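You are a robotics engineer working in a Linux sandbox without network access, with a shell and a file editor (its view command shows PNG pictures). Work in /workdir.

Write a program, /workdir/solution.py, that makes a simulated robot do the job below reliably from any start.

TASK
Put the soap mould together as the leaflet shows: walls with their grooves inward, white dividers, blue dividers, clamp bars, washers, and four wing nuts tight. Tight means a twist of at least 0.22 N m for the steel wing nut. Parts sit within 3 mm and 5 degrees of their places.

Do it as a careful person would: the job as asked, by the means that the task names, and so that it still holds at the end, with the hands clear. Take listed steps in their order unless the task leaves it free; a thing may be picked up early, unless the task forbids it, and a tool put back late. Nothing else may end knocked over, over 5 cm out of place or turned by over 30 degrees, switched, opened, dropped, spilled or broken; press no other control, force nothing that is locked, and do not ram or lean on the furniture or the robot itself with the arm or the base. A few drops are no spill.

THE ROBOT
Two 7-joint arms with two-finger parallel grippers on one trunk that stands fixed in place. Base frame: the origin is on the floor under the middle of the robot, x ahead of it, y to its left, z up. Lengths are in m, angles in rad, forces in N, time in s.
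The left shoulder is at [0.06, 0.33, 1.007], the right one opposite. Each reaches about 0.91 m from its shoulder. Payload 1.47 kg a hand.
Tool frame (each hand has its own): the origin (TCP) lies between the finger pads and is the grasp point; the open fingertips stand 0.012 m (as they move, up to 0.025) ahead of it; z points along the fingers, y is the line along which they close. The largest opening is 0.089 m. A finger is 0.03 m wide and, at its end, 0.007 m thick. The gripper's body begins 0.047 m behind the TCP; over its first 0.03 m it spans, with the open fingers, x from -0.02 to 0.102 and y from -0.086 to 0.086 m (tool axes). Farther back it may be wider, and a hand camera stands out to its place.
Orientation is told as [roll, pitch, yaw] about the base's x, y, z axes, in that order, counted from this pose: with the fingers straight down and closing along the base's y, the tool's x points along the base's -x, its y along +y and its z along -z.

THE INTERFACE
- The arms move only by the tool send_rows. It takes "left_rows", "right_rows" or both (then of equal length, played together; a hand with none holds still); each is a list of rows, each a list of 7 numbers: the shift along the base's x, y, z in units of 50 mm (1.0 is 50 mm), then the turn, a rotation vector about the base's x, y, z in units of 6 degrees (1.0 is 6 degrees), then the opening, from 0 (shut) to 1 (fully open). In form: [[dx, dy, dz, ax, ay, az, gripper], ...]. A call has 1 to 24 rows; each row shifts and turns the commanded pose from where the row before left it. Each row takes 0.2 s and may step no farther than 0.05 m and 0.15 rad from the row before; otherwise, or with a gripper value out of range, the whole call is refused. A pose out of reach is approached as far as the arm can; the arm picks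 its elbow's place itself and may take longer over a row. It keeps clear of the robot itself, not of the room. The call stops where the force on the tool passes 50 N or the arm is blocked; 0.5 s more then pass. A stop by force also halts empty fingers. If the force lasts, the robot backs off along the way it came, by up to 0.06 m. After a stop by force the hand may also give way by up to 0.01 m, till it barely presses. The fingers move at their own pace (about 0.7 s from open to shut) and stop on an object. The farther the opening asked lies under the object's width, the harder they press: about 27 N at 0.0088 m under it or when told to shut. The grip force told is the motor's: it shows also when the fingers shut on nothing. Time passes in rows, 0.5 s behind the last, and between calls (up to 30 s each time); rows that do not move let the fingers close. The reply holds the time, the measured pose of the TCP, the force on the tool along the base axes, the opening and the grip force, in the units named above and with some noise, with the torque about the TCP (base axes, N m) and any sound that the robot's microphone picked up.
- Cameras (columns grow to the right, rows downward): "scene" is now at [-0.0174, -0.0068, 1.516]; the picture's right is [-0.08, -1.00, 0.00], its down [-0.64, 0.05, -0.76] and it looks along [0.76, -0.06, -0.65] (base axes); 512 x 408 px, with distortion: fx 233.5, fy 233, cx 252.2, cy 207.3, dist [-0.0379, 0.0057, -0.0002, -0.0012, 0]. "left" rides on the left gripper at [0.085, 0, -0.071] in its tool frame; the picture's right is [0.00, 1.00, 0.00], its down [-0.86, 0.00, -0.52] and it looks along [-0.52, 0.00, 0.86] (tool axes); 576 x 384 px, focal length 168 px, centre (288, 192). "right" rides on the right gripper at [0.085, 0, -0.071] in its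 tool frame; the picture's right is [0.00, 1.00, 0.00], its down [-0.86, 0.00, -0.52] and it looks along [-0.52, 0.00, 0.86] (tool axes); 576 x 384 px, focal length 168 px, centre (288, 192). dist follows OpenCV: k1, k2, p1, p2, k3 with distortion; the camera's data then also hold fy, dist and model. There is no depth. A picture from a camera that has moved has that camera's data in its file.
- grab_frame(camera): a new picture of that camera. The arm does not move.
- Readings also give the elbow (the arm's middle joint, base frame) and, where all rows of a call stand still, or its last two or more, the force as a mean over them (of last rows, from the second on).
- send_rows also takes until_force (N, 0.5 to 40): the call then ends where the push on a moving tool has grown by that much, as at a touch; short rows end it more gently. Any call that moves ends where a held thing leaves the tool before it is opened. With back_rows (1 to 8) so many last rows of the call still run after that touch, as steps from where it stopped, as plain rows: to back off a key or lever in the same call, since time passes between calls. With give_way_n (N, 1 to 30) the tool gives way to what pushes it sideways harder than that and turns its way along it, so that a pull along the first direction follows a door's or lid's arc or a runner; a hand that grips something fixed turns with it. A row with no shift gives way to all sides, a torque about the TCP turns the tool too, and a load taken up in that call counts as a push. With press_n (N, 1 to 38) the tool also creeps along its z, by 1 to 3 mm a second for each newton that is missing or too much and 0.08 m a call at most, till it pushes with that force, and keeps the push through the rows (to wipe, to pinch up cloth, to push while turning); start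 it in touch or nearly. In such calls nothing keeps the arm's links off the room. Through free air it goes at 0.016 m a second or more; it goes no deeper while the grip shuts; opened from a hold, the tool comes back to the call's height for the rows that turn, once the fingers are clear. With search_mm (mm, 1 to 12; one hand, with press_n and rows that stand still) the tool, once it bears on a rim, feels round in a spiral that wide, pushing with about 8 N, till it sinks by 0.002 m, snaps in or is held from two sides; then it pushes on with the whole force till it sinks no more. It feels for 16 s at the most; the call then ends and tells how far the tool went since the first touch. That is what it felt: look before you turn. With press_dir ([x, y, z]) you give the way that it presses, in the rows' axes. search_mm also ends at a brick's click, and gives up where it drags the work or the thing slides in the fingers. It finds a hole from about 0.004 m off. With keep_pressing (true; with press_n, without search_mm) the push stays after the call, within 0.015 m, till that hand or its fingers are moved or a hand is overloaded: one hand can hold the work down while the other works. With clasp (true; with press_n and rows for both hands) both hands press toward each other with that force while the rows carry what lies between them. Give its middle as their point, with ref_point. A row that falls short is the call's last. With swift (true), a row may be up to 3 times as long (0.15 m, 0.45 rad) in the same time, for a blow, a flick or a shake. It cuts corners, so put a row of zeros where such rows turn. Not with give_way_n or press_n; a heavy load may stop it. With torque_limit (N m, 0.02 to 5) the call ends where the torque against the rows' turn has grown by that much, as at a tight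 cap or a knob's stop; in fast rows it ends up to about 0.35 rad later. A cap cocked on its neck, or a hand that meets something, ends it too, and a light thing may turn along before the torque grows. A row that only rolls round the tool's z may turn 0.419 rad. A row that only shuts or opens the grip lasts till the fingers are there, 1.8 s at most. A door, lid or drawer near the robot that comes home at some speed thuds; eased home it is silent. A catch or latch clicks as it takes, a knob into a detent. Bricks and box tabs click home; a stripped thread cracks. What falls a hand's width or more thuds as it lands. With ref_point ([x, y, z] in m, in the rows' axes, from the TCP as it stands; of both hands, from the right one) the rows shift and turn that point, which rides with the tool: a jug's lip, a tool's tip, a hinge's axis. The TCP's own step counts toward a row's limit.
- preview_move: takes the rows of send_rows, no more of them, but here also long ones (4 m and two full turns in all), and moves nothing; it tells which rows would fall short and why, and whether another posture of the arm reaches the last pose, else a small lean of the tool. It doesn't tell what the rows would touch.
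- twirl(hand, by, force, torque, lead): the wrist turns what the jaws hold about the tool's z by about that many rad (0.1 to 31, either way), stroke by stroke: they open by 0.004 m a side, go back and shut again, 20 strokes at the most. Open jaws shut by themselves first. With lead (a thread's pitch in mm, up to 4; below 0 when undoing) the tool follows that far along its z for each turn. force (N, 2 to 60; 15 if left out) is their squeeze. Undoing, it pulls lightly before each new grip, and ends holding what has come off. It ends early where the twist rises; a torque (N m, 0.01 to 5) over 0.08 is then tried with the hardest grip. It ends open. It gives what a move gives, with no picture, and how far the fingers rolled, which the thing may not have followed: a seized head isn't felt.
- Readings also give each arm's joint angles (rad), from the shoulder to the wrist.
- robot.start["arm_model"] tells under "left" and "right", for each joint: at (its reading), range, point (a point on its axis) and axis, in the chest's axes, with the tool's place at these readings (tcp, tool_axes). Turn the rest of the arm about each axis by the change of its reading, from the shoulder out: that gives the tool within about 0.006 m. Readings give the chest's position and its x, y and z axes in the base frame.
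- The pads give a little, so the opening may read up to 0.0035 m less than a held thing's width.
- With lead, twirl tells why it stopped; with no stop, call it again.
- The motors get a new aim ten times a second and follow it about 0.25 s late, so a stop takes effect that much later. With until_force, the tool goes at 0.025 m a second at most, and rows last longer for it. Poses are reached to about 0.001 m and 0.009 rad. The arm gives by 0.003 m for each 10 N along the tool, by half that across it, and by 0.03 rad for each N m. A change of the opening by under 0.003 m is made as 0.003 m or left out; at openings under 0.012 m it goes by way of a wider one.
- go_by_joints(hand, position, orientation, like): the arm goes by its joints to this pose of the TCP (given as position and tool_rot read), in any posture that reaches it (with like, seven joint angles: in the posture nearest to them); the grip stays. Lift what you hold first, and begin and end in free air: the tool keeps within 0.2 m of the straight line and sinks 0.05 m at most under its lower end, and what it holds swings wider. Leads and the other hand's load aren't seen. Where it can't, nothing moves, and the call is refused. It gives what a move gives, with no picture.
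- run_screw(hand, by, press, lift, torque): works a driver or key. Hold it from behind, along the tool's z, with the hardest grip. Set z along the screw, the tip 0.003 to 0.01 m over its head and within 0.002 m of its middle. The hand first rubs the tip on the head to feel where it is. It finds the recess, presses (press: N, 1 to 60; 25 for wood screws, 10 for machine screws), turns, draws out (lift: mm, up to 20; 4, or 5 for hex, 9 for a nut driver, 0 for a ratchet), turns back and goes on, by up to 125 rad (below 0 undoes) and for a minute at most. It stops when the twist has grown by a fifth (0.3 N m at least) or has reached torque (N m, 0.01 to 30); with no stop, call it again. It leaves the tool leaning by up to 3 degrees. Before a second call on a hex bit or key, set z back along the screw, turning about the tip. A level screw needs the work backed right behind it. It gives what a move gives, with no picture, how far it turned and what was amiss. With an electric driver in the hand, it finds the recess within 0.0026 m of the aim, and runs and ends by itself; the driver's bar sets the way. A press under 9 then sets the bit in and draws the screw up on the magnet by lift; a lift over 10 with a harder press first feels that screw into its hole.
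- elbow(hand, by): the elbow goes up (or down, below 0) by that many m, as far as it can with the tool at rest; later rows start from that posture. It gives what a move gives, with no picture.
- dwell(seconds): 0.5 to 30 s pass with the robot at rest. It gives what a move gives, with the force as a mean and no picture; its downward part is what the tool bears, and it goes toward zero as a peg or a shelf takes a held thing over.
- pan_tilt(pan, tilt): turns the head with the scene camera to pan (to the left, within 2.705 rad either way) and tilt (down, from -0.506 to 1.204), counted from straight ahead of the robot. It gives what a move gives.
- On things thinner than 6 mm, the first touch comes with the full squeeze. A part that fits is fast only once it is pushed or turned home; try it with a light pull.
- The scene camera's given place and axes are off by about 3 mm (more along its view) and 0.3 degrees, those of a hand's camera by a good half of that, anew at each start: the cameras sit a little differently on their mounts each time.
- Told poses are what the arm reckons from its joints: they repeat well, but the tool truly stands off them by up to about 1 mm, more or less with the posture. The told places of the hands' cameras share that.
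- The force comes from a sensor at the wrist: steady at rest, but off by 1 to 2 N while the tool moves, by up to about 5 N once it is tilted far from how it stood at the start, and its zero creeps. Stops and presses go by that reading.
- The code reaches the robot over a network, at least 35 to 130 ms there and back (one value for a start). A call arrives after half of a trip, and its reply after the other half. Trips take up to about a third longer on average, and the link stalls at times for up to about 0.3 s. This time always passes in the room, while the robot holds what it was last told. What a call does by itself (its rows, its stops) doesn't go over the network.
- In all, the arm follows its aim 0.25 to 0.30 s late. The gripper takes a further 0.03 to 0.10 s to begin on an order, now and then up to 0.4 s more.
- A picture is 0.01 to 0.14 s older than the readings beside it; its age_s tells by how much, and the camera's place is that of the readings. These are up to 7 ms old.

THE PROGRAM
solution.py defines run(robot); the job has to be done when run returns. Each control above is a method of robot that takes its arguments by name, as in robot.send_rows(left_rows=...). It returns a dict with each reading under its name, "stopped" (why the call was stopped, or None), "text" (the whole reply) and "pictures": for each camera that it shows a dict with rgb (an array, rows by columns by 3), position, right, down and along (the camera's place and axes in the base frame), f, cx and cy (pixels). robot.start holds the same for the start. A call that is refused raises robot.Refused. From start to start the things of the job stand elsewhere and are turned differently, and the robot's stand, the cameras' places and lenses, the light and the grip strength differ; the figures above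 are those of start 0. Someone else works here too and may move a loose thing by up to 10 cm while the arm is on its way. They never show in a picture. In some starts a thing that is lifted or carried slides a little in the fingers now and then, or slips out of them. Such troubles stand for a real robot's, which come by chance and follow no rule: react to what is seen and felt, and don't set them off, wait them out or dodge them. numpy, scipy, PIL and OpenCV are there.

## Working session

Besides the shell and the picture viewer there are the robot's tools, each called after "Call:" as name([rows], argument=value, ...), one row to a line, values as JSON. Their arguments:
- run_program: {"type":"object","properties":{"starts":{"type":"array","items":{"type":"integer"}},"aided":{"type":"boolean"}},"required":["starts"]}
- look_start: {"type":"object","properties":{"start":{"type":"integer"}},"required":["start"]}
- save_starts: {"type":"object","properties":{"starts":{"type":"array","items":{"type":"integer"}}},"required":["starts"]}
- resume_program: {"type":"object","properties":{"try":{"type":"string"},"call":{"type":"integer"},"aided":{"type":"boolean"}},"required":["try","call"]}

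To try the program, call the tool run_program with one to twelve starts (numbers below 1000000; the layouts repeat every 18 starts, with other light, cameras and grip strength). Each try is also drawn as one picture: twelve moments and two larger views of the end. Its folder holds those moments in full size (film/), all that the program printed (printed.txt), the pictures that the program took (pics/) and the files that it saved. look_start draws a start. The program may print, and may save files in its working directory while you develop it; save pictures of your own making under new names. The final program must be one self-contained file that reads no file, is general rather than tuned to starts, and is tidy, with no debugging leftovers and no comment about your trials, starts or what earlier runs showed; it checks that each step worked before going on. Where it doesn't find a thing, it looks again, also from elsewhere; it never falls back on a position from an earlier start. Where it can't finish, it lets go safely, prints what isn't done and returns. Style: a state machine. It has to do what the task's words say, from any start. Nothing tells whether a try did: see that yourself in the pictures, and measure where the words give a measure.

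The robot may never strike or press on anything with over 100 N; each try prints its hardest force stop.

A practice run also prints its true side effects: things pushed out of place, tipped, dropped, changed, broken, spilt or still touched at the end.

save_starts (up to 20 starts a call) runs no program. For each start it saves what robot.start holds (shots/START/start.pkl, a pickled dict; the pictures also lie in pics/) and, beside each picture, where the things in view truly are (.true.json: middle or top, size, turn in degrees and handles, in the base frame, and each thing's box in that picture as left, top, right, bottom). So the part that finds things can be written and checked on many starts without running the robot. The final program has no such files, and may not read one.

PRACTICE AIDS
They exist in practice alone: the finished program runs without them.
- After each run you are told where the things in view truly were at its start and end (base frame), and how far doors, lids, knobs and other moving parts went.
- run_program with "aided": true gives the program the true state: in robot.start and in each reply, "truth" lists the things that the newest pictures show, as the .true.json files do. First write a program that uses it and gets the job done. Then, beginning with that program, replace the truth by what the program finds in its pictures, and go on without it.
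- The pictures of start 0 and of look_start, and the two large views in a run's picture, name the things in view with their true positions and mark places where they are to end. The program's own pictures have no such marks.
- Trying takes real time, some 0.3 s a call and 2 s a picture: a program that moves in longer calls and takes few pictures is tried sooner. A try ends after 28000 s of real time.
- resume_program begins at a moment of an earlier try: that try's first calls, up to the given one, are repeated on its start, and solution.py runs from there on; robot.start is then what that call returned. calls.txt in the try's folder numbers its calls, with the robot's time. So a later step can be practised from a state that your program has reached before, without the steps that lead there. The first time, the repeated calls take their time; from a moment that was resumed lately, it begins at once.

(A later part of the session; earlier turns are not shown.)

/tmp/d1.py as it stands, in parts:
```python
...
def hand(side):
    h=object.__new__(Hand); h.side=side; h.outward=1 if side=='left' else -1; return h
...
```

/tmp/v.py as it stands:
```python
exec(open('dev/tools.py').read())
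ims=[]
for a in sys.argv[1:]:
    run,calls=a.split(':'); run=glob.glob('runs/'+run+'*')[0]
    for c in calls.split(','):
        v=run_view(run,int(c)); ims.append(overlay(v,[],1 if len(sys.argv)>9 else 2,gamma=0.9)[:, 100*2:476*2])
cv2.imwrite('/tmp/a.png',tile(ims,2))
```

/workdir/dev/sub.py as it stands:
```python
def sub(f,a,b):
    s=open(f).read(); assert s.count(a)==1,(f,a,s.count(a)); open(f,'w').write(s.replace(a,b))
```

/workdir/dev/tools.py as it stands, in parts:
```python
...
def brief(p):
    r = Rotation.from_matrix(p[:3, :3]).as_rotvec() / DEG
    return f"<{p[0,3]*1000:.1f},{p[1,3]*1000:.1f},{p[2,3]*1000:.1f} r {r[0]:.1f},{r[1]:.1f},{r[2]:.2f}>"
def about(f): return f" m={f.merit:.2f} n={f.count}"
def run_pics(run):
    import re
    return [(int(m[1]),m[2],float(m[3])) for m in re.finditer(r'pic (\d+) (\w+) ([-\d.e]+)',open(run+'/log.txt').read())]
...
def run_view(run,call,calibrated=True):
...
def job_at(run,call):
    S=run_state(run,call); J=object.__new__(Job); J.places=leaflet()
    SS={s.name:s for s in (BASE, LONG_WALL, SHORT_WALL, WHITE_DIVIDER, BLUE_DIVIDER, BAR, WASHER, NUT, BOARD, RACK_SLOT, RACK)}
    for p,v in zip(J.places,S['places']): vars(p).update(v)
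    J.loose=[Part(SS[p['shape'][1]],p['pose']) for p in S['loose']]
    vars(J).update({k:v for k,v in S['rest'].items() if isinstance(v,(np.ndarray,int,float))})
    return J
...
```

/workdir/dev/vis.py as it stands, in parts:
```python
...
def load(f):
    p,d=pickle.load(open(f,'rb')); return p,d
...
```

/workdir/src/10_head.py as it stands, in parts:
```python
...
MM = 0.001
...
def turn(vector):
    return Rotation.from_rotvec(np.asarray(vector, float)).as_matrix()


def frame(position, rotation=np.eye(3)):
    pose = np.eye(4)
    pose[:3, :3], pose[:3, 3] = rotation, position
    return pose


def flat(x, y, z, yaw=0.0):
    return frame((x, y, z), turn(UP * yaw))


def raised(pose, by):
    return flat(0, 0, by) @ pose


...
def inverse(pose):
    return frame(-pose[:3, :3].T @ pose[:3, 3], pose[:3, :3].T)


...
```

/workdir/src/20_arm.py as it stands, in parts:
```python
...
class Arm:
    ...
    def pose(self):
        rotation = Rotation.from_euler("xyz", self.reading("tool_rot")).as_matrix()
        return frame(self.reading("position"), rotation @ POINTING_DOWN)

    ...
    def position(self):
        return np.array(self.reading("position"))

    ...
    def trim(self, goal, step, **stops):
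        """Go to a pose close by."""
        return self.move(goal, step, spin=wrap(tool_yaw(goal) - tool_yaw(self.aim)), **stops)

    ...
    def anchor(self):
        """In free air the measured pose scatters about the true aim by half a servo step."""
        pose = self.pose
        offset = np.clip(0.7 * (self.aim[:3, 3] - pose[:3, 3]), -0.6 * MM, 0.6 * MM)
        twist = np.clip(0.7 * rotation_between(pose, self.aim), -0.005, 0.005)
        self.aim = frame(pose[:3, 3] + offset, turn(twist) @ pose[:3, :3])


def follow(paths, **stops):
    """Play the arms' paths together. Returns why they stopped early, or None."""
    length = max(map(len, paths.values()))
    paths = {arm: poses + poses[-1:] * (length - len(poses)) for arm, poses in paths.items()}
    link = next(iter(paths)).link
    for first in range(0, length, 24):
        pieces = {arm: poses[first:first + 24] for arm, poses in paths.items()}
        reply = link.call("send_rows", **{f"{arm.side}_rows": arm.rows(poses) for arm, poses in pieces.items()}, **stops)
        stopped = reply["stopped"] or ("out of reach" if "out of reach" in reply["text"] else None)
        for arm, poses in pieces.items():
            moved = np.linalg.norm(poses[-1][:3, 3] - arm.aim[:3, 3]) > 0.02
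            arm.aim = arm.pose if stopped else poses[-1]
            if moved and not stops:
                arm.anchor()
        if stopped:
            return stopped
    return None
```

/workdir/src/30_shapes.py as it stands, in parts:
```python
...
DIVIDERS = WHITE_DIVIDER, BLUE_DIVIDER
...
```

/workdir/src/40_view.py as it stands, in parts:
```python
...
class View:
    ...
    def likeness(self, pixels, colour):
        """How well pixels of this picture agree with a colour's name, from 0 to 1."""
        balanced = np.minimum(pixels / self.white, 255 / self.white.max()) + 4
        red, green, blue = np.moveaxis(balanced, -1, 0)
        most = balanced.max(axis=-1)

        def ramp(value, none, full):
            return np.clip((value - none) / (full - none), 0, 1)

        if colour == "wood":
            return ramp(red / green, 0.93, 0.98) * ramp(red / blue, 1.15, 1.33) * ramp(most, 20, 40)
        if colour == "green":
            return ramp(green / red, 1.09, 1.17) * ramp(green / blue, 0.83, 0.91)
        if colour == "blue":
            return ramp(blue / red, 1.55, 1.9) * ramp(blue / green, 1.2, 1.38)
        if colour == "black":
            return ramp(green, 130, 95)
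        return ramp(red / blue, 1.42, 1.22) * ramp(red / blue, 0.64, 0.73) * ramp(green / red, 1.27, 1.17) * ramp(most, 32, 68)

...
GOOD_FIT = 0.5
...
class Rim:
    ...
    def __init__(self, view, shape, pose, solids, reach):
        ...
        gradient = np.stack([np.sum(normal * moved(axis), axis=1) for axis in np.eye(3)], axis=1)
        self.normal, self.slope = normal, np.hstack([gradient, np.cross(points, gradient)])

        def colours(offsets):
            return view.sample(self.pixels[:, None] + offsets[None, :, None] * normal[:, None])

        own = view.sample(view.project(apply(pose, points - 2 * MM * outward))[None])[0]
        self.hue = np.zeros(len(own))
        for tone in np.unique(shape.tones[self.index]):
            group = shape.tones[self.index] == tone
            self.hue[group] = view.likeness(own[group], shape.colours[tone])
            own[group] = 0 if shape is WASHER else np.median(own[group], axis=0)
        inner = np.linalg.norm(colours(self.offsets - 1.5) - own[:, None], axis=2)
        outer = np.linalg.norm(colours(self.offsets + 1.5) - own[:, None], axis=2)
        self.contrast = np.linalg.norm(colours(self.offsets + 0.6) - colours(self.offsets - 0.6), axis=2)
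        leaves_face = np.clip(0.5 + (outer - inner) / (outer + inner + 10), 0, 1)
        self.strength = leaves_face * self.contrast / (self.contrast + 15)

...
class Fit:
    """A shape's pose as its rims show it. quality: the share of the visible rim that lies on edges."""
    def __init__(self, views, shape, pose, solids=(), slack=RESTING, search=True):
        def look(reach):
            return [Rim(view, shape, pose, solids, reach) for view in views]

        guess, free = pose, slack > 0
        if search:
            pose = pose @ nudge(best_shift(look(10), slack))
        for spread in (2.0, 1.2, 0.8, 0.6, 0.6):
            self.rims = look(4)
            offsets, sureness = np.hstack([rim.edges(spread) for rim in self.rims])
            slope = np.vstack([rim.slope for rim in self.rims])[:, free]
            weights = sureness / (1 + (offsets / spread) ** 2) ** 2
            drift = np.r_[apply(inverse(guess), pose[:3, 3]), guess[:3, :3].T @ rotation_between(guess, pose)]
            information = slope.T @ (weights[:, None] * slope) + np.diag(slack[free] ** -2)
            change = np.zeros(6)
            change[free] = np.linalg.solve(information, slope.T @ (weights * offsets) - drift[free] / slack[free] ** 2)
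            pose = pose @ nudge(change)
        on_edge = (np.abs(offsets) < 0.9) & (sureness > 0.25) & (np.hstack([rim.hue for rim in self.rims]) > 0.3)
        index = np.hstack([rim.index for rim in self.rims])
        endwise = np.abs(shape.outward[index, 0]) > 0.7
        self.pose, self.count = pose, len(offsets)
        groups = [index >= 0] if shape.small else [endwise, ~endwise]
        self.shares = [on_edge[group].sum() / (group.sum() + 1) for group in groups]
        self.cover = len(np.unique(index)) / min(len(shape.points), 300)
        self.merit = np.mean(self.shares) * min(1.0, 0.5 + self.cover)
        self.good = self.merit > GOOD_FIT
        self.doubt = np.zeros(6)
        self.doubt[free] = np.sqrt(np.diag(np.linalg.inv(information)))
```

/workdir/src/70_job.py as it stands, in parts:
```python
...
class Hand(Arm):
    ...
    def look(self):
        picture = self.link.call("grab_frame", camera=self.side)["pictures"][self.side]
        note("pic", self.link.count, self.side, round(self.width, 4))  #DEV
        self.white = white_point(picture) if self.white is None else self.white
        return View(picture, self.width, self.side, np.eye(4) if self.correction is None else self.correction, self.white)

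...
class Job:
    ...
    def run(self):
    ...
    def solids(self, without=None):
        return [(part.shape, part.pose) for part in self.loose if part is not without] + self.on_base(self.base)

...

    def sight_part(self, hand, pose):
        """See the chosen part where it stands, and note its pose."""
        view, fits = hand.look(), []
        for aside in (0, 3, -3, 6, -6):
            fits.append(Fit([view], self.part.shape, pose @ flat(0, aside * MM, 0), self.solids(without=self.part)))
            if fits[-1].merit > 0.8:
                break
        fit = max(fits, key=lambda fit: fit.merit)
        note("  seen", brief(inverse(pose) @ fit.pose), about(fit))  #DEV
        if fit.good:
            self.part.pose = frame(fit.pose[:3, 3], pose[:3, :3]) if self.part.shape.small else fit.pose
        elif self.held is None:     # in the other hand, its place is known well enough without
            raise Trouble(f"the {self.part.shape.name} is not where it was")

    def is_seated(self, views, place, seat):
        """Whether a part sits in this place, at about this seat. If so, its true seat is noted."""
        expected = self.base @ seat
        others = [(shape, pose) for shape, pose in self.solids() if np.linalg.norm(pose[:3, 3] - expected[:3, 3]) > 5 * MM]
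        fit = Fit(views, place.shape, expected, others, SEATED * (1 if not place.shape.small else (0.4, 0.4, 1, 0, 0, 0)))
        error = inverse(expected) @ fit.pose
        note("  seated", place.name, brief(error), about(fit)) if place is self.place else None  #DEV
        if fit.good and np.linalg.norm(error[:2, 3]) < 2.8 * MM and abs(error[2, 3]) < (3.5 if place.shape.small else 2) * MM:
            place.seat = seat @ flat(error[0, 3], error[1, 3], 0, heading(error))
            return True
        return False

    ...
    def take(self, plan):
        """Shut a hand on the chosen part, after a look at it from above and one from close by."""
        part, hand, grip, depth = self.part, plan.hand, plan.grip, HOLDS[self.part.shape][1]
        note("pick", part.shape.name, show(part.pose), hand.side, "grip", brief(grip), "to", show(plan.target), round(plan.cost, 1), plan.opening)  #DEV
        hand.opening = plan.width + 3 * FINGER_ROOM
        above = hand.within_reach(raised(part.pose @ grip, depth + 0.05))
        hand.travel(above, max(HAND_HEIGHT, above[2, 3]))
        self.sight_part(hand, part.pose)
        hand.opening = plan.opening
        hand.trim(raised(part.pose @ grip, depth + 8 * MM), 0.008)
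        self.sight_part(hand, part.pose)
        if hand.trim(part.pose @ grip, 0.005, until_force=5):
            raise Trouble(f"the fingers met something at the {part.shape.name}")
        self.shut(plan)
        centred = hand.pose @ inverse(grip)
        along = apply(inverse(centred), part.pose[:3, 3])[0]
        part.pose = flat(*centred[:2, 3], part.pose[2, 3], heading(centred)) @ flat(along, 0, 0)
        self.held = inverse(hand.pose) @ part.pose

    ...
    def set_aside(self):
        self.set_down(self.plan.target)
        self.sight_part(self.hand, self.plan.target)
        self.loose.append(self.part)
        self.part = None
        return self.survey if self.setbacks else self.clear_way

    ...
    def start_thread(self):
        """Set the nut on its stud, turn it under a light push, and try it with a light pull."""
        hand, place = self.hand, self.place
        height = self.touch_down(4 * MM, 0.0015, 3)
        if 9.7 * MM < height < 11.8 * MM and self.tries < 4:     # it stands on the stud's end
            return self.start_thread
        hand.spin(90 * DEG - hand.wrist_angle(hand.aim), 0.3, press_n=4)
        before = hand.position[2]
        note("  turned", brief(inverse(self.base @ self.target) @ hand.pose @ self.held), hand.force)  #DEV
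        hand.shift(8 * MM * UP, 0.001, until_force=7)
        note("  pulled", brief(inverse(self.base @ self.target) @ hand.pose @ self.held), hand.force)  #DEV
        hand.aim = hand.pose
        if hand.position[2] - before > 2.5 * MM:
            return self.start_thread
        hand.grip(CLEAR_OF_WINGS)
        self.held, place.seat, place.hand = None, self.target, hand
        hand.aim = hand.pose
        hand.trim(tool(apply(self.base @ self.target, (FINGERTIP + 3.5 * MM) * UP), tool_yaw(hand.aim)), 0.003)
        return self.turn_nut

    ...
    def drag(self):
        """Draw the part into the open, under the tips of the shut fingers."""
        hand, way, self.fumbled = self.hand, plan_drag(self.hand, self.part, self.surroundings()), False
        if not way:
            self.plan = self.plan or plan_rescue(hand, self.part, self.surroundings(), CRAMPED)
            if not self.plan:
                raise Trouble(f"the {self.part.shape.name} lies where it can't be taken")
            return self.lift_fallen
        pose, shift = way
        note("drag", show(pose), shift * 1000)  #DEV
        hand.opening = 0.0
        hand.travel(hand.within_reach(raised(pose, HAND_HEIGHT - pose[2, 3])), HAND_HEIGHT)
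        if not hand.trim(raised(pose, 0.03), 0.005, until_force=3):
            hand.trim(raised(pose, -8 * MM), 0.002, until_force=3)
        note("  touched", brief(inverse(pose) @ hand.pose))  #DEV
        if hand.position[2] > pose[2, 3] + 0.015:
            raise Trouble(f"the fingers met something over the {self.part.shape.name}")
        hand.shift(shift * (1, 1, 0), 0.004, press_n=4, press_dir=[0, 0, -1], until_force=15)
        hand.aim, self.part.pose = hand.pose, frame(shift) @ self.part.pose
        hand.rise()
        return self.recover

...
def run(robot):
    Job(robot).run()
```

```bash
cd /workdir && cp -r src /tmp/src_031 && python - <<'E'
exec(open('dev/sub.py').read())
sub('src/40_view.py','ramp(blue / red, 1.55, 1.9) * ramp(blue / green, 1.2, 1.38)','ramp(blue / red, 1.22, 1.9) * ramp(blue / green, 1.08, 1.4)')
sub('src/40_view.py','''for rim in self.rims]) > 0.3)''','''for rim in self.rims]) > 0.05)''')
sub('src/40_view.py','''        for tone in np.unique(shape.tones[self.index]):
            group = shape.tones[self.index] == tone
''','''        tones, stretches = shape.tones[self.index], np.rint(points[:, 0] / 0.06) * (shape in DIVIDERS)      # these glare in places
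        for tone, stretch in set(zip(tones, stretches)):
            group = (tones == tone) & (stretches == stretch)
''')
E
OMP_NUM_THREADS=1 timeout 560 python /tmp/c4.py b a
```

```text
seat blue divider 71 [0.79 0.94] 0.69@19_53:238[0.46, 0.92] 0.72@20_62:272[0.46, 0.98] 0.72@31_74:334[0.46, 0.97] 0.72@31_75:319[0.5, 0.95] 0.73@31_74:315[0.46, 0.99] 0.78@18_47:275[0.6, 0.96] 0.78@31_78:256[0.69, 0.87]
     moved 1.5@31_75:319(0.77>0.72) 0.3@19_51:271(0.91>0.93) 0.2@20_64:319(0.67>0.92) 0.2@20_60:289(0.67>0.93)
seat clamp bar 45 [0.79 0.87] 0.75@18_47:314[0.73, 0.77] 0.75@20_64:374[0.71, 0.78] 0.76@20_60:365[0.79, 0.74] 0.78@31_73:496[0.78, 0.77] 0.79@18_45:412[0.78, 0.8] 0.79@20_62:349[0.73, 0.86] 0.8@19_51:308[0.73, 0.87]
     moved 0.0@31_78:313(0.93>0.93) 0.0@31_78:295(0.96>0.96) 0.0@31_77:401(0.82>0.82) 0.0@31_77:380(0.95>0.95)
seat long wall 52 [0.89 0.93] 0.85@20_64:196[0.91, 0.8] 0.86@19_52:122[0.85, 0.87] 0.86@19_52:141[0.8, 0.92] 0.88@19_51:121[0.84, 0.92] 0.88@20_65:187[0.83, 0.92] 0.89@18_45:123[0.88, 0.9] 0.9@18_45:142[0.94, 0.86]
     moved 0.0@31_78:143(0.91>0.91) 0.0@31_78:124(0.94>0.94) 0.0@31_77:133(0.92>0.92) 0.0@31_77:108(0.97>0.97)
seat short wall 53 [0.88 0.94] 0.45@31_77:155[0.29, 0.61] 0.82@19_51:159[0.68, 0.96] 0.87@20_57:143[0.86, 0.89] 0.87@31_74:240[0.86, 0.88] 0.87@31_77:249[0.86, 0.88] 0.88@20_55:153[0.86, 0.9] 0.89@19_50:164[0.81, 0.97]
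     moved 0.0@31_78:181(0.98>0.98) 0.0@31_78:162(0.9>0.9) 0.0@31_77:268(0.94>0.94) 0.0@31_77:249(0.87>0.87)
seat washer 88 [0.7  0.82] 0.65@19_49:480[0.65] 0.65@31_78:368[0.65] 0.67@20_56:451[0.67] 0.68@18_47:381[0.68] 0.68@20_64:429[0.68] 0.68@31_77:456[0.68] 0.69@19_52:365[0.69]
     moved 0.0@31_78:386(0.9>0.9) 0.0@31_78:368(0.65>0.65) 0.0@31_78:350(0.77>0.77) 0.0@31_78:332(0.89>0.89)
seat white divider 49 [0.8  0.86] 0.75@31_76:199[0.57, 0.93] 0.76@20_64:261[0.61, 0.91] 0.77@18_45:199[0.63, 0.91] 0.78@20_55:251[0.61, 0.95] 0.79@19_49:283[0.65, 0.93] 0.8@19_52:198[0.67, 0.93] 0.8@20_56:190[0.67, 0.93]
     moved 0.2@31_74:278(0.76>0.81) 0.2@19_51:197(0.74>0.81) 0.2@20_56:208(0.88>0.89) 0.1@19_49:283(0.73>0.79)
seat wing nut 12 [0.71 0.75] 0.69@18_45:710[0.69] 0.71@18_44:686[0.71] 0.71@18_47:602[0.71] 0.72@18_44:593[0.72] 0.74@18_47:710[0.74] 0.75@18_45:602[0.75] 0.75@18_47:495[0.75]
     moved 0.0@18_47:800(0.81>0.81) 0.0@18_47:710(0.74>0.74) 0.0@18_47:602(0.71>0.71) 0.0@18_47:495(0.75>0.75)
see blue divider 168 [0.7  0.92] 0.0@18_45:273[0.0, 0.0] 0.0@20_54:241[0.0, 0.0] 0.0@20_56:271[0.0, 0.0] 0.0@20_56:318[0.0, 0.0] 0.0@20_57:349[0.0, 0.0] 0.0@20_63:343[0.0, 0.0] 0.6@20_56:250[0.43, 0.78]
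     moved 3.9@31_74:304(0.7>0.7) 2.6@19_53:225(0.92>0.7) 2.5@20_60:277(0.7>0.92) 1.2@31_74:342(0.67>0.78)
see clamp bar 228 [0.73 0.89] 0.0@18_46:67[0.0, 0.0] 0.0@19_49:366[0.0, 0.0] 0.0@31_74:65[0.0, 0.0] 0.0@31_75:71[0.0, 0.0] 0.01@19_48:55[0.0, 0.02] 0.01@20_64:81[0.0, 0.02] 0.04@31_73:51[0.0, 0.08]
     moved 0.1@20_62:320(0.79>0.81) 0.0@31_78:303(0.89>0.89) 0.0@31_78:301(0.96>0.96) 0.0@31_78:285(0.87>0.87)
see long wall 142 [0.84 0.94] 0.68@19_52:111[0.46, 0.91] 0.71@19_52:54[0.52, 0.9] 0.72@19_52:130[0.58, 0.86] 0.75@20_64:166[0.64, 0.86] 0.78@20_64:54[0.62, 0.94] 0.8@20_64:185[0.64, 0.95] 0.8@31_77:116[0.68, 0.92]
     moved 0.0@19_52:54(0.7>0.71) 0.0@31_78:132(0.89>0.9) 0.0@31_78:130(0.91>0.95) 0.0@31_78:113(0.95>0.95)
see short wall 108 [0.81 0.91] 0.68@19_52:169[0.47, 0.88] 0.69@19_49:234[0.53, 0.86] 0.76@31_78:171[0.58, 0.95] 0.77@19_53:133[0.63, 0.91] 0.77@20_64:230[0.63, 0.91] 0.79@31_77:239[0.63, 0.95] 0.81@18_47:169[0.63, 0.98]
     moved 0.0@31_78:171(0.76>0.76) 0.0@31_78:169(0.94>0.94) 0.0@31_78:151(0.81>0.81) 0.0@31_78:149(0.94>0.94)
see white divider 124 [0.74 0.85] 0.0@18_45:209[0.0, 0.0] 0.59@18_44:190[0.32, 0.87] 0.7@18_45:235[0.64, 0.77] 0.7@20_55:259[0.48, 0.93] 0.71@20_58:219[0.6, 0.81] 0.72@20_55:437[0.48, 0.96] 0.73@18_44:208[0.6, 0.86]
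     moved 0.6@20_61:179(0.67>0.85) 0.3@31_73:310(0.84>0.76) 0.2@31_73:292(0.62>0.82) 0.2@20_58:219(0.7>0.71)
```

```bash
cd /workdir && cat > /tmp/c5.py <<'E'
exec(open('dev/tools.py').read())
for tag in sys.argv[1:]:
  R=pickle.load(open('/tmp/c4_%s.pkl'%tag,'rb'))
  for name in sorted({r[0] for r in R if r[0][:3]=='see'}):
    Q=[r for r in R if r[0]==name]; D=[]
    for a,b in zip(Q,Q[1:]):
        if a[2]==b[2] and 0<b[3]-a[3]<=3 and b[1]>0.4 and a[1]>0.4: D.append((round(float((inverse(a[5])@b[5])[0,3]*1000),1),a[2],b[3],a[1],b[1]))
    D.sort(key=lambda d:-abs(d[0])); print(tag,name,len(D),'sd %.2f'%np.std([d[0] for d in D]),D[:6])
E
python /tmp/c5.py a b
```

```text
a see blue divider 76 sd 0.55 [(3.1, '20_60', 279, 0.7, 0.91), (2.4, '19_53', 227, 0.92, 0.92), (1.0, '20_62', 261, 0.92, 0.92), (0.8, '31_77', 351, 0.9, 0.69), (-0.7, '18_44', 226, 0.92, 0.91), (-0.7, '20_62', 280, 0.92, 0.92)]
a see clamp bar 104 sd 0.43 [(2.4, '31_74', 95, 0.95, 0.65), (1.4, '31_74', 51, 0.92, 0.69), (-1.0, '20_55', 71, 0.92, 0.8), (-0.9, '20_56', 380, 0.92, 0.55), (0.7, '18_47', 69, 0.92, 0.83), (0.7, '18_47', 304, 0.95, 0.79)]
a see long wall 71 sd 0.39 [(-1.1, '19_53', 114, 0.95, 0.93), (-1.1, '20_64', 54, 0.87, 0.77), (-1.0, '19_52', 54, 0.81, 0.7), (-1.0, '20_65', 176, 0.94, 0.84), (-0.8, '20_61', 121, 0.98, 0.93), (0.7, '18_44', 113, 0.92, 0.85)]
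a see short wall 54 sd 0.33 [(0.8, '31_77', 239, 0.89, 0.79), (-0.7, '19_51', 168, 0.96, 0.94), (0.7, '20_54', 139, 0.94, 0.87), (-0.6, '19_48', 217, 0.89, 0.93), (0.6, '20_61', 140, 0.91, 0.86), (-0.6, '31_77', 141, 0.81, 0.86)]
a see white divider 61 sd 0.36 [(1.0, '18_44', 208, 0.87, 0.76), (0.9, '20_58', 187, 0.79, 0.85), (0.9, '20_65', 234, 0.9, 0.79), (0.8, '20_57', 189, 0.91, 0.85), (0.7, '19_53', 172, 0.91, 0.85), (-0.7, '20_61', 197, 0.97, 0.79)]
b see blue divider 78 sd 0.57 [(-3.8, '31_74', 304, 0.92, 0.7), (-1.3, '19_49', 328, 0.92, 0.7), (-1.2, '31_74', 342, 0.69, 0.78), (1.0, '20_62', 261, 0.92, 0.92), (-0.9, '20_54', 218, 0.92, 0.7), (-0.8, '20_54', 286, 0.92, 0.91)]
b see clamp bar 104 sd 0.43 [(2.4, '31_74', 95, 0.95, 0.65), (1.4, '31_74', 51, 0.92, 0.69), (-1.0, '20_55', 71, 0.92, 0.8), (-0.9, '20_56', 380, 0.92, 0.55), (0.7, '18_47', 69, 0.92, 0.83), (0.7, '18_47', 304, 0.97, 0.8)]
b see long wall 71 sd 0.39 [(-1.1, '19_53', 114, 0.95, 0.93), (-1.1, '20_64', 54, 0.87, 0.78), (-1.0, '19_52', 54, 0.81, 0.71), (-1.0, '20_65', 176, 0.94, 0.84), (-0.8, '20_61', 121, 0.98, 0.93), (0.7, '18_44', 113, 0.92, 0.85)]
b see short wall 54 sd 0.33 [(0.8, '31_77', 239, 0.89, 0.79), (-0.7, '19_51', 168, 0.96, 0.94), (0.7, '20_54', 139, 0.94, 0.87), (-0.6, '19_48', 217, 0.89, 0.93), (0.6, '20_61', 140, 0.91, 0.86), (-0.6, '31_77', 141, 0.81, 0.86)]
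b see white divider 61 sd 0.39 [(-1.2, '20_61', 179, 0.91, 0.85), (1.0, '18_44', 208, 0.85, 0.73), (0.9, '20_58', 187, 0.79, 0.82), (0.9, '20_65', 234, 0.9, 0.79), (0.8, '20_57', 189, 0.91, 0.81), (0.7, '19_53', 172, 0.91, 0.85)]
```

```bash
cd /workdir && cat > /tmp/c6.py <<'E'
exec(open('dev/tools.py').read())
def note(*a): pass
import multiprocessing as mp, collections
def best(V,part,pose,J):
    fits=[]
    for y in (0,3,-3,6,-6):
        fits.append(Fit(V,part.shape,pose@flat(0,y*MM,0),J.solids(without=part)))
        if fits[-1].merit>0.8: break
    return max(fits,key=lambda f:f.merit)
def one(run):
    out=[]
    S=pickle.load(open(run+'/states.pkl','rb')); P=run_pics(run); K=sorted(S)
    for c in K:
        s=pickle.loads(S[c])
        if s['state']=='pick':
            J=job_at(run,c); part=J.loose[s['rest']['part'][1]]; pose=part.pose
            if part.shape.small: continue
            N=[n for n,_,_ in P if n>c and n<c+10][:2]
            if len(N)<2 or N[1]-N[0]>3: continue
            V=[run_view(run,n) for n in N]
            a=best(V[:1],part,pose,J); b=best(V[1:],part,a.pose,J)
            if min(a.merit,b.merit)<0.4: continue
            j=best(V,part,a.pose,J)
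            out.append((part.shape.name,run[6:8]+'_'+run[-2:],N[1],*[round(float((inverse(j.pose)@f.pose)[0,3]*1000),1) for f in (a,b)],round(float((inverse(j.pose)@pose)[0,3]*1000),1),*[round(float(f.merit),2) for f in (a,b,j)]))
    return out
cv2.setNumThreads(1)
runs=sorted(glob.glob('runs/01[89]_*')+glob.glob('runs/020_*')+glob.glob('runs/03[1-9]_*'))
with mp.Pool(2) as p: R=[x for r in p.map(one,runs) for x in r]
for name in sorted({r[0] for r in R}):
    Q=[r for r in R if r[0]==name]; print(name,len(Q),np.mean([r[3:6] for r in Q],axis=0),np.std([r[3:6] for r in Q],axis=0),'min joint',min(r[8] for r in Q))
    for r in sorted(Q,key=lambda r:-max(abs(r[3]),abs(r[4])))[:4]: print('    ',r[1:])
E
OMP_NUM_THREADS=1 timeout 560 python /tmp/c6.py
```

```text
blue divider 78 [ 0.07 -0.08 -0.24] [0.23 0.5  0.55] min joint 0.7
     ('31_74', 304, -0.0, -3.8, 0.3, 0.92, 0.7, 0.7)
     ('19_49', 328, 0.1, -1.2, -0.5, 0.92, 0.7, 0.84)
     ('31_74', 342, 0.0, -1.2, 0.5, 0.69, 0.78, 0.76)
     ('20_62', 261, -0.0, 1.0, -0.4, 0.92, 0.92, 0.84)
clamp bar 104 [ 0.02 -0.02 -0.17] [0.16 0.34 0.66] min joint 0.67
     ('31_74', 95, -0.4, 2.1, -0.2, 0.95, 0.65, 0.67)
     ('31_74', 51, 0.2, 1.7, -0.1, 0.92, 0.69, 0.8)
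     ('20_55', 71, 0.3, -0.7, -0.5, 0.92, 0.8, 0.81)
     ('18_47', 304, -0.6, 0.1, 0.2, 0.97, 0.8, 0.82)
long wall 71 [ 0.03 -0.06  0.13] [0.14 0.29 0.53] min joint 0.73
     ('20_65', 176, 0.0, -1.0, -0.1, 0.94, 0.84, 0.83)
     ('20_64', 54, 0.2, -0.9, 0.4, 0.87, 0.78, 0.79)
     ('19_52', 54, 0.1, -0.8, -0.9, 0.81, 0.71, 0.73)
     ('19_53', 114, 0.4, -0.7, -0.2, 0.95, 0.93, 0.87)
short wall 54 [ 0.04 -0.04  0.3 ] [0.18 0.2  0.53] min joint 0.79
     ('20_54', 139, -0.0, 0.7, 1.1, 0.94, 0.87, 0.89)
     ('31_77', 141, 0.6, 0.0, 1.5, 0.81, 0.86, 0.85)
     ('19_48', 217, 0.5, -0.1, 0.7, 0.89, 0.93, 0.95)
     ('19_51', 168, 0.2, -0.5, 0.9, 0.96, 0.94, 0.89)
white divider 61 [-0.05  0.03 -0.2 ] [0.21 0.26 0.4 ] min joint 0.62
     ('20_58', 187, -0.9, 0.0, -0.7, 0.79, 0.82, 0.82)
     ('20_61', 179, 0.3, -0.9, -0.4, 0.91, 0.85, 0.79)
     ('20_61', 197, -0.1, -0.9, -0.9, 0.97, 0.76, 0.88)
     ('20_65', 234, -0.7, 0.2, 0.0, 0.9, 0.79, 0.86)
```

```bash
cd /workdir && cat runs/03[01]_*/trace.txt | grep -o "stopped in row[^|]*" | sed 's/row [0-9]*/row N/; s/(\(left\|right\) hand)//' | sort | uniq -c | sort -rn | head; grep -m3 "press_n" runs/031_start78/trace.txt | cut -c1-900;  grep -m2 -A1 "torque_limit.*stopped" runs/031_start78/trace.txt | cut -c1-700; W=200 ./lg 031_start78 2000 | sed -n '/pick wing/,$p' | head -32
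```

```text
    155 stopped in row N : the force on the tool changed by as much as was asked; the commanded pose now lies on the row's line, as far along as the tool got
     24 stopped in row N : the torque grew by the amount asked; the commanded pose is now the measured one
      3 stopped in row N : the held thing left the tool; the commanded pose is now the measured one
404 send_rows {'right_rows': 13, 'press_n': 4} => time: 742.0 | left_position: [0.4498, 0.46, 0.9699] | left_tool_rot: [0.0, 0.004, 3.14] | left_contact_force: [-0.1, 0.2, 0.2] | left_ft_torque: [-0.02, -0.01, 0.0] | left_width: 0.0597 | left_gripper_force: 0.1 | left_joint angles: [0.258, -0.23, -0.543, 2.241, -0.133, 1.1, -0.215] | left_elbow: [0.0439, 0.362, 1.303] | right_position: [0.6083, -0.122, 0.8628] | right_tool_rot: [-0.005, 0.002, 1.932] | right_contact_force: [-0.4, -0.3, 3.2] | right_ft_torque: [-0.1, 0.17, 0.05] | right_width: 0.0159 | right_gripper_force: 22.8 | right_joint angles: [0.73, 0.531, -0.442, 1.684, 0.262, 0.979, 1.407] | right_elbow: [0.2161, -0.2211, 1.2359] | right joints allow a turn about the tool's z of: [2.094, -5.061] | chest position: [-0.0002, -0.0, 1.007] | chest axes: [[1.0, 0.0, 0.0001], [0.0, 1.0, 0.0], [-0.0001, 0.0, 1.0]] | head pan, tilt: [-0.
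488 send_rows {'right_rows': 12, 'press_n': 4} => time: 920.8 | left_position: [0.4499, 0.46, 0.9699] | left_tool_rot: [0.0, 0.004, 3.14] | left_contact_force: [-0.2, 0.4, -0.2] | left_ft_torque: [-0.03, -0.04, -0.02] | left_width: 0.0597 | left_gripper_force: 0.0 | left_joint angles: [0.257, -0.23, -0.541, 2.241, -0.131, 1.1, -0.216] | left_elbow: [0.045, 0.362, 1.3029] | right_position: [0.6093, 0.1133, 0.8625] | right_tool_rot: [-0.001, -0.007, 2.244] | right_contact_force: [-0.5, 1.9, 2.6] | right_ft_torque: [-0.13, 0.17, 0.05] | right_width: 0.0151 | right_gripper_force: 22.9 | right_joint angles: [0.742, 1.035, -0.159, 0.771, 0.147, 1.34, 1.524] | right_elbow: [0.2711, -0.1477, 1.1121] | right joints allow a turn about the tool's z of: [1.571, -4.712] | chest position: [-0.0002, -0.0, 1.007] | chest axes: [[1.0, 0.0, 0.0001], [0.0, 1.0, 0.0], [-0.0001, 0.0, 1.0]] | head pan, tilt: 
573 send_rows {'right_rows': 13, 'press_n': 4} => time: 1100.9 | left_position: [0.4498, 0.46, 0.9699] | left_tool_rot: [0.0, 0.004, 3.14] | left_contact_force: [-0.5, 0.7, -0.1] | left_ft_torque: [-0.07, -0.08, -0.02] | left_width: 0.0597 | left_gripper_force: 0.1 | left_joint angles: [0.255, -0.23, -0.539, 2.241, -0.131, 1.1, -0.216] | left_elbow: [0.0452, 0.3619, 1.3032] | right_position: [0.4476, -0.124, 0.8626] | right_tool_rot: [-0.005, 0.002, 2.061] | right_contact_force: [-2.1, -2.3, 5.4] | right_ft_torque: [-0.14, 0.07, 0.03] | right_width: 0.0159 | right_gripper_force: 23.2 | right_joint angles: [0.433, 0.044, 0.058, 2.314, -0.005, 0.777, 1.574] | right_elbow: [0.1179, -0.3002, 1.2968] | right joints allow a turn about the tool's z of: [1.396, -4.538] | chest position: [-0.0002, -0.0001, 1.007] | chest axes: [[1.0, 0.0, 0.0001], [0.0, 1.0, 0.0001], [-0.0001, -0.0001, 1.0]] | he
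450 send_rows {'right_rows': 23, 'torque_limit': 0.16} => time: 862.7 | left_position: [0.4499, 0.4601, 0.9698] | left_tool_rot: [0.0, 0.004, 3.14] | left_contact_force: [-0.2, 0.4, 0.2] | left_ft_torque: [-0.04, -0.03, -0.02] | left_width: 0.0597 | left_gripper_force: 0.0 | left_joint angles: [0.258, -0.23, -0.543, 2.241, -0.131, 1.1, -0.216] | left_elbow: [0.0439, 0.362, 1.303] | right_position: [0.608, -0.1224, 0.8565] | right_tool_rot: [0.002, 0.004, 2.185] | right_contact_force: [0.6, 1.1, -0.1] | right_ft_torque: [-0.06, 0.16, -0.15] | right_width: 0.0151 | right_gripper_force: 22.8 | right_joint angles: [0.672, 0.531, -0.37, 1.684, 0.22, 0.97, 1.18] | right_elbow: [0.2208, -0.2261, 1.
451 send_rows {'right_rows': 1} => time: 864.0 | left_position: [0.4499, 0.46, 0.9698] | left_tool_rot: [0.0, 0.004, 3.14] | left_contact_force: [0.0, 0.4, 0.1] | left_mean force: [-0.14, 0.36, 0.17] | left_ft_torque: [-0.04, -0.01, -0.01] | left_width: 0.0597 | left_gripper_force: 0.0 | left_joint angles: [0.258, -0.23, -0.543, 2.241, -0.131, 1.1, -0.216] | left_elbow: [0.0439, 0.362, 1.303] | right_position: [0.608, -0.1224, 0.8565] | right_tool_rot: [0.002, 0.004, 2.187] | right_contact_force: [0.9, 0.7, -0.2] | right_mean force: [0.79, 0.67, -0.25] | right_ft_torque: [-0.1, 0.14, 0.0] | right_width: 0.0524 | right_gripper_force: 0.0 | right_joint angles: [0.672, 0.531, -0.37, 1.684, 0.22
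--
538 send_rows {'right_rows': 23, 'torque_limit': 0.16} => time: 1048.1 | left_position: [0.4499, 0.4601, 0.9698] | left_tool_rot: [0.0, 0.004, 3.14] | left_contact_force: [-0.6, 0.5, 0.1] | left_ft_torque: [-0.04, -0.09, -0.02] | left_width: 0.0597 | left_gripper_force: 0.1 | left_joint angles: [0.257, -0.23, -0.541, 2.241, -0.131, 1.1, -0.216] | left_elbow: [0.0451, 0.3618, 1.3031] | right_position: [0.6093, 0.1115, 0.8558] | right_tool_rot: [-0.007, 0.0, -1.021] | right_contact_force: [-0.3, 0.5, 0.1] | right_ft_torque: [-0.17, 0.07, -0.14] | right_width: 0.0151 | right_gripper_force: 22.6 | right_joint angles: [0.546, 1.061, 0.326, 0.766, -0.291, 1.354, -1.344] | right_elbow: [0.291, -0.1
539 send_rows {'right_rows': 3} => time: 1050.1 | left_position: [0.4499, 0.46, 0.9699] | left_tool_rot: [0.0, 0.004, 3.14] | left_contact_force: [-0.6, 0.5, 0.1] | left_ft_torque: [-0.05, -0.09, -0.01] | left_width: 0.0597 | left_gripper_force: 0.2 | left_joint angles: [0.257, -0.23, -0.541, 2.241, -0.131, 1.1, -0.216] | left_elbow: [0.0451, 0.3618, 1.3031] | right_position: [0.6092, 0.1115, 0.8558] | right_tool_rot: [-0.007, 0.0, -1.066] | right_contact_force: [0.4, 1.4, 1.0] | right_ft_torque: [-0.21, 0.01, 0.21] | right_width: 0.0151 | right_gripper_force: 23.2 | right_joint angles: [0.548, 1.059, 0.321, 0.768, -0.284, 1.353, -1.302] | right_elbow: [0.2898, -0.17, 1.107] | right joints a
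[391 718s] pick wing nut (595.6,-261.2,748.0 138.00) right grip <0.0,0.0,27.0 r 0.0,180.0,0.00> to (608.8,-124.0,828.1 -150.23) 2.0 0.029
[393 720s]   seen <0.5,-0.6,0.0 r 0.0,0.0,-0.00>  m=0.98 n=44
[395 722s]   seen <0.2,-0.2,0.0 r 0.0,0.0,-0.00>  m=0.98 n=41
[397 726s]   gripped 0.0159 <-0.5,0.4,-0.1 r 0.1,0.1,0.20> [0.7, 0.5, -0.1]
[401 735s] mould (528.5,-4.1,740.0 -90.21) moved <-1.6,-0.8,0.0 r 0.0,0.0,0.01>  m=0.83 n=316
[402 736s]   hover <-0.4,1.0,23.1 r -0.1,-0.1,-0.15> [0.8, 0.4, -0.4]
[403 739s]   down touch@11 <-0.2,0.4,8.2 r -0.1,-0.1,-0.15> [1.0, 0.3, -0.6]
[404 742s]   turned <0.5,0.2,7.6 r -0.1,-0.2,140.91> [-0.4, -0.3, 3.2]
[405 744s]   pulled <0.2,-0.4,7.5 r -0.1,-0.1,141.20> [-0.6, -0.2, -1.4]
[450 863s]   stop: stopped in row 22 (right hand): the torque grew by the amount asked; the commanded pose is now the measured one
[454 869s]    twist far right wing nut 0.18 1970 0.0151
[455 870s]    twist far right wing nut 0.23 1974 0.0151
[456 871s]    twist far right wing nut 0.31 1976 0.0151
[457 872s]        [0.31, 0.13]
[458 874s]    twist far right wing nut 0.25 1979 0.0151
[459 875s]    twist far right wing nut 0.26 1982 0.0157
[460 876s]    twist far right wing nut 0.4 1985 0.0157
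[464 881s]        [0.4, 0.4, 0.39, 0.34, 0.34]
[466 883s] pick wing nut (590.7,-201.0,748.0 138.00) right grip <0.0,0.0,27.0 r 0.0,180.0,0.00> to (608.9,113.6,828.1 -150.21) 10.6 0.029
[468 888s]   seen <0.4,-0.4,0.0 r 0.0,0.0,-0.00>  m=0.98 n=44
[470 890s]   seen <0.2,-0.0,0.0 r 0.0,0.0,0.00>  m=0.98 n=41
[472 894s]   gripped 0.0159 <0.1,-1.1,-0.3 r -0.1,0.2,-0.20> [1.0, 0.7, 0.2]
[476 903s] mould (527.8,-5.8,740.0 -90.44) moved <1.7,-0.6,0.0 r 0.0,0.0,-0.22>  m=0.94 n=610
[477 904s]   hover <-0.4,0.1,22.3 r -0.1,-0.0,0.13> [0.8, 0.5, -0.2]
[478 907s]   down touch@11 <-0.4,-0.1,10.5 r -0.1,-0.0,0.13> [1.0, 0.5, 0.3]
[480 908s]   hover <1.4,-0.4,15.6 r -0.1,-0.0,0.07> [0.8, 0.6, -0.2]
[481 910s]   down touch@7 <2.0,0.1,10.8 r -0.1,-0.0,0.13> [0.7, 0.3, 0.4]
[483 912s]   hover <-1.8,-0.0,15.5 r 0.4,0.2,-0.45> [0.8, 0.6, -0.3]
[484 914s]   down touch@6 <-2.3,-0.2,10.6 r 0.4,0.2,-0.39> [0.7, 0.4, 0.6]
[486 916s]   hover <0.7,1.4,15.5 r -0.1,0.1,0.13> [0.7, 0.6, -0.4]
[487 918s]   down touch@7 <0.5,2.0,7.8 r -0.1,0.1,0.13> [2.0, 1.4, -3.5]
[488 921s]   turned <-0.7,1.9,7.1 r 0.8,-0.4,159.01> [-0.5, 1.9, 2.6]
```

```bash
cd /workdir && python - <<'E'
exec(open('dev/sub.py').read())
f='src/20_arm.py'
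sub(f,'''        self.aim = frame(pose[:3, 3] + offset, turn(twist) @ pose[:3, :3])
''','''        self.aim = frame(pose[:3, 3] + offset, turn(twist) @ pose[:3, :3])

    def as_far_as(self, poses):
        """The pose on a path that is as far along it as the tool has got."""
        way = poses[-1][:3, 3] - self.aim[:3, 3]
        nearest = min([self.aim] + poses, key=lambda pose: np.linalg.norm(pose[:3, 3] - self.position))
        return frame(way * (way @ (self.position - nearest[:3, 3])) / (way @ way + 1e-12)) @ nearest

    def take_up_creep(self):
        """Pressing has changed the aim's height."""
        self.aim = raised(self.aim, self.position[2] - self.aim[2, 3])
''')
sub(f,'''            arm.aim = arm.pose if stopped else poses[-1]
''','''            arm.aim = poses[-1] if not stopped else arm.as_far_as(poses) if "on the row's line" in stopped else arm.pose
''')
f='src/70_job.py'
sub(f,'''        hand.aim = hand.pose
        if hand.position[2] - before > 2.5 * MM:''','''        hand.take_up_creep()
        if hand.position[2] - before > 2.5 * MM:''')
sub(f,'''        self.held, place.seat, place.hand = None, self.target, hand
        hand.aim = hand.pose
''','''        self.held, place.seat, place.hand = None, self.target, hand
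        hand.take_up_creep()
''')
sub(f,'''        hand.aim, self.part.pose = hand.pose, frame(shift) @ self.part.pose
''','''        hand.take_up_creep()
        self.part.pose = frame(shift) @ self.part.pose
''')
sub(f,'''    def sight_part(self, hand, pose):
        """See the chosen part where it stands, and note its pose."""
        view, fits = hand.look(), []
        for aside in (0, 3, -3, 6, -6):
            fits.append(Fit([view], self.part.shape, pose @ flat(0, aside * MM, 0), self.solids(without=self.part)))
            if fits[-1].merit > 0.8:
                break
        fit = max(fits, key=lambda fit: fit.merit)
        note("  seen", brief(inverse(pose) @ fit.pose), about(fit))  #DEV
        if fit.good:
            self.part.pose''','''    def seek_part(self, views, pose):
        fits = []
        for aside in (0, 3, -3, 6, -6):
            fits.append(Fit(views, self.part.shape, pose @ flat(0, aside * MM, 0), self.solids(without=self.part)))
            if fits[-1].merit > 0.8:
                break
        return max(fits, key=lambda fit: fit.merit)

    def sight_part(self, pose, view, earlier=None):
        """See that the chosen part stands at about this pose, and note its true one."""
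        fit = self.seek_part([view], pose)
        note("  seen", brief(inverse(pose) @ fit.pose), about(fit))  #DEV
        if fit.good:
            fit = self.seek_part([earlier, view], pose) if earlier else fit
            self.part.pose''')
sub(f,'''        self.sight_part(hand, part.pose)
        hand.opening = plan.opening
        hand.trim(raised(part.pose @ grip, depth + 8 * MM), 0.008)
        self.sight_part(hand, part.pose)
''','''        view = hand.look()
        self.sight_part(part.pose, view)
        hand.opening = plan.opening
        hand.trim(raised(part.pose @ grip, depth + 8 * MM), 0.008)
        self.sight_part(part.pose, hand.look(), view)
''')
sub(f,'self.sight_part(self.hand, self.plan.target)','self.sight_part(self.plan.target, self.hand.look())')
sub(f,'''        if fit.good and np.linalg.norm(error[:2, 3]) < 2.8 * MM and abs(error[2, 3]) < (3.5 if place.shape.small else 2) * MM:
''','''        least, rise = (GOOD_FIT, 3.5 * MM) if place.shape.small else (0.6, 2 * MM)
        if fit.merit > least and np.linalg.norm(error[:2, 3]) < 2.8 * MM and abs(error[2, 3]) < rise:
''')
E
grep -n "sight_part" src/*.py; cat /tmp/l2.py | head -40; python /tmp/v.py 030_start67:385,387 2>&1 | tail -3; W=200 ./lg 030_start67 400 | sed -n '/DROP.*white/,$p' | grep -v "found\|tries\|ways" | head -20
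```

```text
src/70_job.py:152:    def sight_part(self, pose, view, earlier=None):
src/70_job.py:397:        self.sight_part(part.pose, view)
src/70_job.py:400:        self.sight_part(part.pose, hand.look(), view)
src/70_job.py:454:        self.sight_part(self.plan.target, self.hand.look())
exec(open('/workdir/dev/tools.py').read())
import time
SS={s.name:s for s in (BASE, LONG_WALL, SHORT_WALL, WHITE_DIVIDER, BLUE_DIVIDER, BAR, WASHER, NUT, BOARD,RACK_SLOT,LINER,RACK)}
def draw(v,shape,centre,half=(130,90),k=3):
    u=v.project(centre[None,:3,3])[0]; x=int(np.clip(u[0]-half[0],0,576-2*half[0])); y=int(np.clip(u[1]-half[1],0,384-2*half[1]))
    im=overlay(v,[],k,gamma=0.85)
    P=apply(centre,sketch(shape)[0])
    for uv in v.project(P): cv2.circle(im,tuple(np.int32(np.round(((uv+0.5)*k-0.5)*8))),12,(255,0,255),-1,cv2.LINE_AA,3)
    return im[y*k:(y+2*half[1])*k,x*k:(x+2*half[0])*k]
def case(run,call):
    F=pickle.load(open(run+'/fallen.pkl','rb'))[call]
    V=[run_view(run,p[0]) for p in [p for p in run_pics(run) if p[0]<=call][-17:]]
    solids=[(SS[n],p) for n,p in F['solids']]
    if not any(s is LINER for s,_ in solids): solids+=[(LINER,p) for s,p in solids if s is BASE]
    return F,SS[F['shape']],solids,V[:12],V[12:]
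def err(F,centre):
    t=F['truth']
    return t and (np.round((centre[:3,3]-t['centre'])*1000,1).tolist(),'tilt',t['tilt'],round(np.arccos(centre[2,2])/DEG),'yaw',t['yaw'],round(heading(centre)/DEG))
def last_pose(run,call):
    p=run_state(run,call)['rest']['part']
    return p[1]['pose']
if __name__=='__main__':
  ims=[]
  for a in sys.argv[1:]:
    run,call=a.split(':'); run=glob.glob('runs/'+run+'*')[0]
    F,shape,solids,S,V=case(run,int(call)); t=time.time()
    C=[Clues(v,shape.colours[0],solids) for v in S]; t1=time.time()-t
    p=last_pose(run,int(call)-1); last=flat(*p[:2,3],TABLE+0.04,heading(p))
    G=unexplained(C,last); print('   guesses',[show(g) for g in G],show(last))
    s0,c0=locate(C,shape,solids,G+[last],3)
    print(a,'rough',round(s0,2),show(c0),err(F,c0),round(t1,1),round(time.time()-t,1))
    C=[Clues(v,shape.colours[0],solids) for v in V]
    s,c=locate(C,shape,solids,[c0],6)
    print(a,shape.name,round(s,2),err(F,c),round(time.time()-t,1))
    near=sorted(range(5),key=lambda i:np.linalg.norm(V[i].pose[:3,3]-c[:3,3]))
    ims+=[draw(V[i],shape,c,(130,110),2) for i in near[:2]]
    k=near[0]; v=V[k]; v.image=np.dstack([127+127*C[k].colour]*3)+np.dstack([120*np.linalg.norm(C[k].edges,axis=-1),0*C[k].colour,0*C[k].colour]); ims.append(draw(v,shape,c,(130,110),2))
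  cv2.imwrite('/tmp/a.png',tile(ims,3))
[353 736s] DROP near white divider row 15 of 19 (502.1,-8.1,913.7 89.38)
[354 740s] TROUBLE dropped on purpose
[379 771s] survey (526.2,-9.6,740.0 -90.63) m=0.80 n=1751
[379 771s] mould (526.0,-9.7,740.0 -90.74) moved <0.1,-0.1,0.0 r 0.0,0.0,-0.11>  m=0.78 n=1824
[379 771s] mould (526.2,-9.6,740.0 -90.63) moved <-0.1,0.1,0.0 r 0.0,0.0,0.12>  m=0.78 n=1861
[389 808s] fallen white divider 0.89 (489.9,-41.0,788.4 -94.82) [-1.0, 0.08, -0.01]
[389 808s]    truth err [0.85, -2.04, -0.57] yaw 85.0 tilt 91 mine 90
[389 808s] TROUBLE the white divider lies where it can't be taken
[393 826s] untwist left [0.628, -0.358, -0.82, 2.094, -0.271, 1.304, -0.089] [-0.302, -0.23, -0.017, 2.103, -0.005, 1.264, -0.316] <0.2,0.1,0.4 r 0.2,0.2,-0.08>
[396 832s] untwist right [0.756, -0.368, -0.977, 2.229, -0.33, 1.147, -0.054] [-0.304, -0.194, -0.016, 2.239, -0.003, 1.096, -0.319] <0.3,-0.0,0.2 r -0.1,0.0,0.12>
[418 854s] survey (526.2,-9.4,740.0 -90.62) m=0.81 n=1800
[418 854s] mould (526.1,-9.9,740.0 -90.75) moved <0.5,-0.0,0.0 r 0.0,0.0,-0.14>  m=0.80 n=1937
[418 854s] mould (526.1,-9.5,740.0 -90.62) moved <-0.5,0.0,0.0 r 0.0,0.0,0.13>  m=0.78 n=1907
[428 892s] fallen white divider 0.88 (489.8,-40.9,788.5 -94.79) [-1.0, 0.08, -0.01]
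[428 892s]    truth err [0.81, -1.94, -0.49] yaw 85.0 tilt 91 mine 91
[428 892s] TROUBLE the white divider lies where it can't be taken
[433 913s] untwist right [0.724, -0.347, -0.953, 2.227, -0.309, 1.14, -0.066] [-0.3, -0.194, -0.019, 2.239, -0.007, 1.094, -0.314] <0.1,-0.1,0.2 r -0.3,-0.0,0.08>
[455 935s] survey (526.1,-9.6,740.0 -90.63) m=0.79 n=1740
[455 935s] mould (526.0,-9.8,740.0 -90.76) moved <0.1,-0.1,0.0 r 0.0,0.0,-0.14>  m=0.78 n=1819
[455 935s] mould (526.1,-9.7,740.0 -90.62) moved <-0.1,0.1,0.0 r 0.0,0.0,0.14>  m=0.77 n=1852
```

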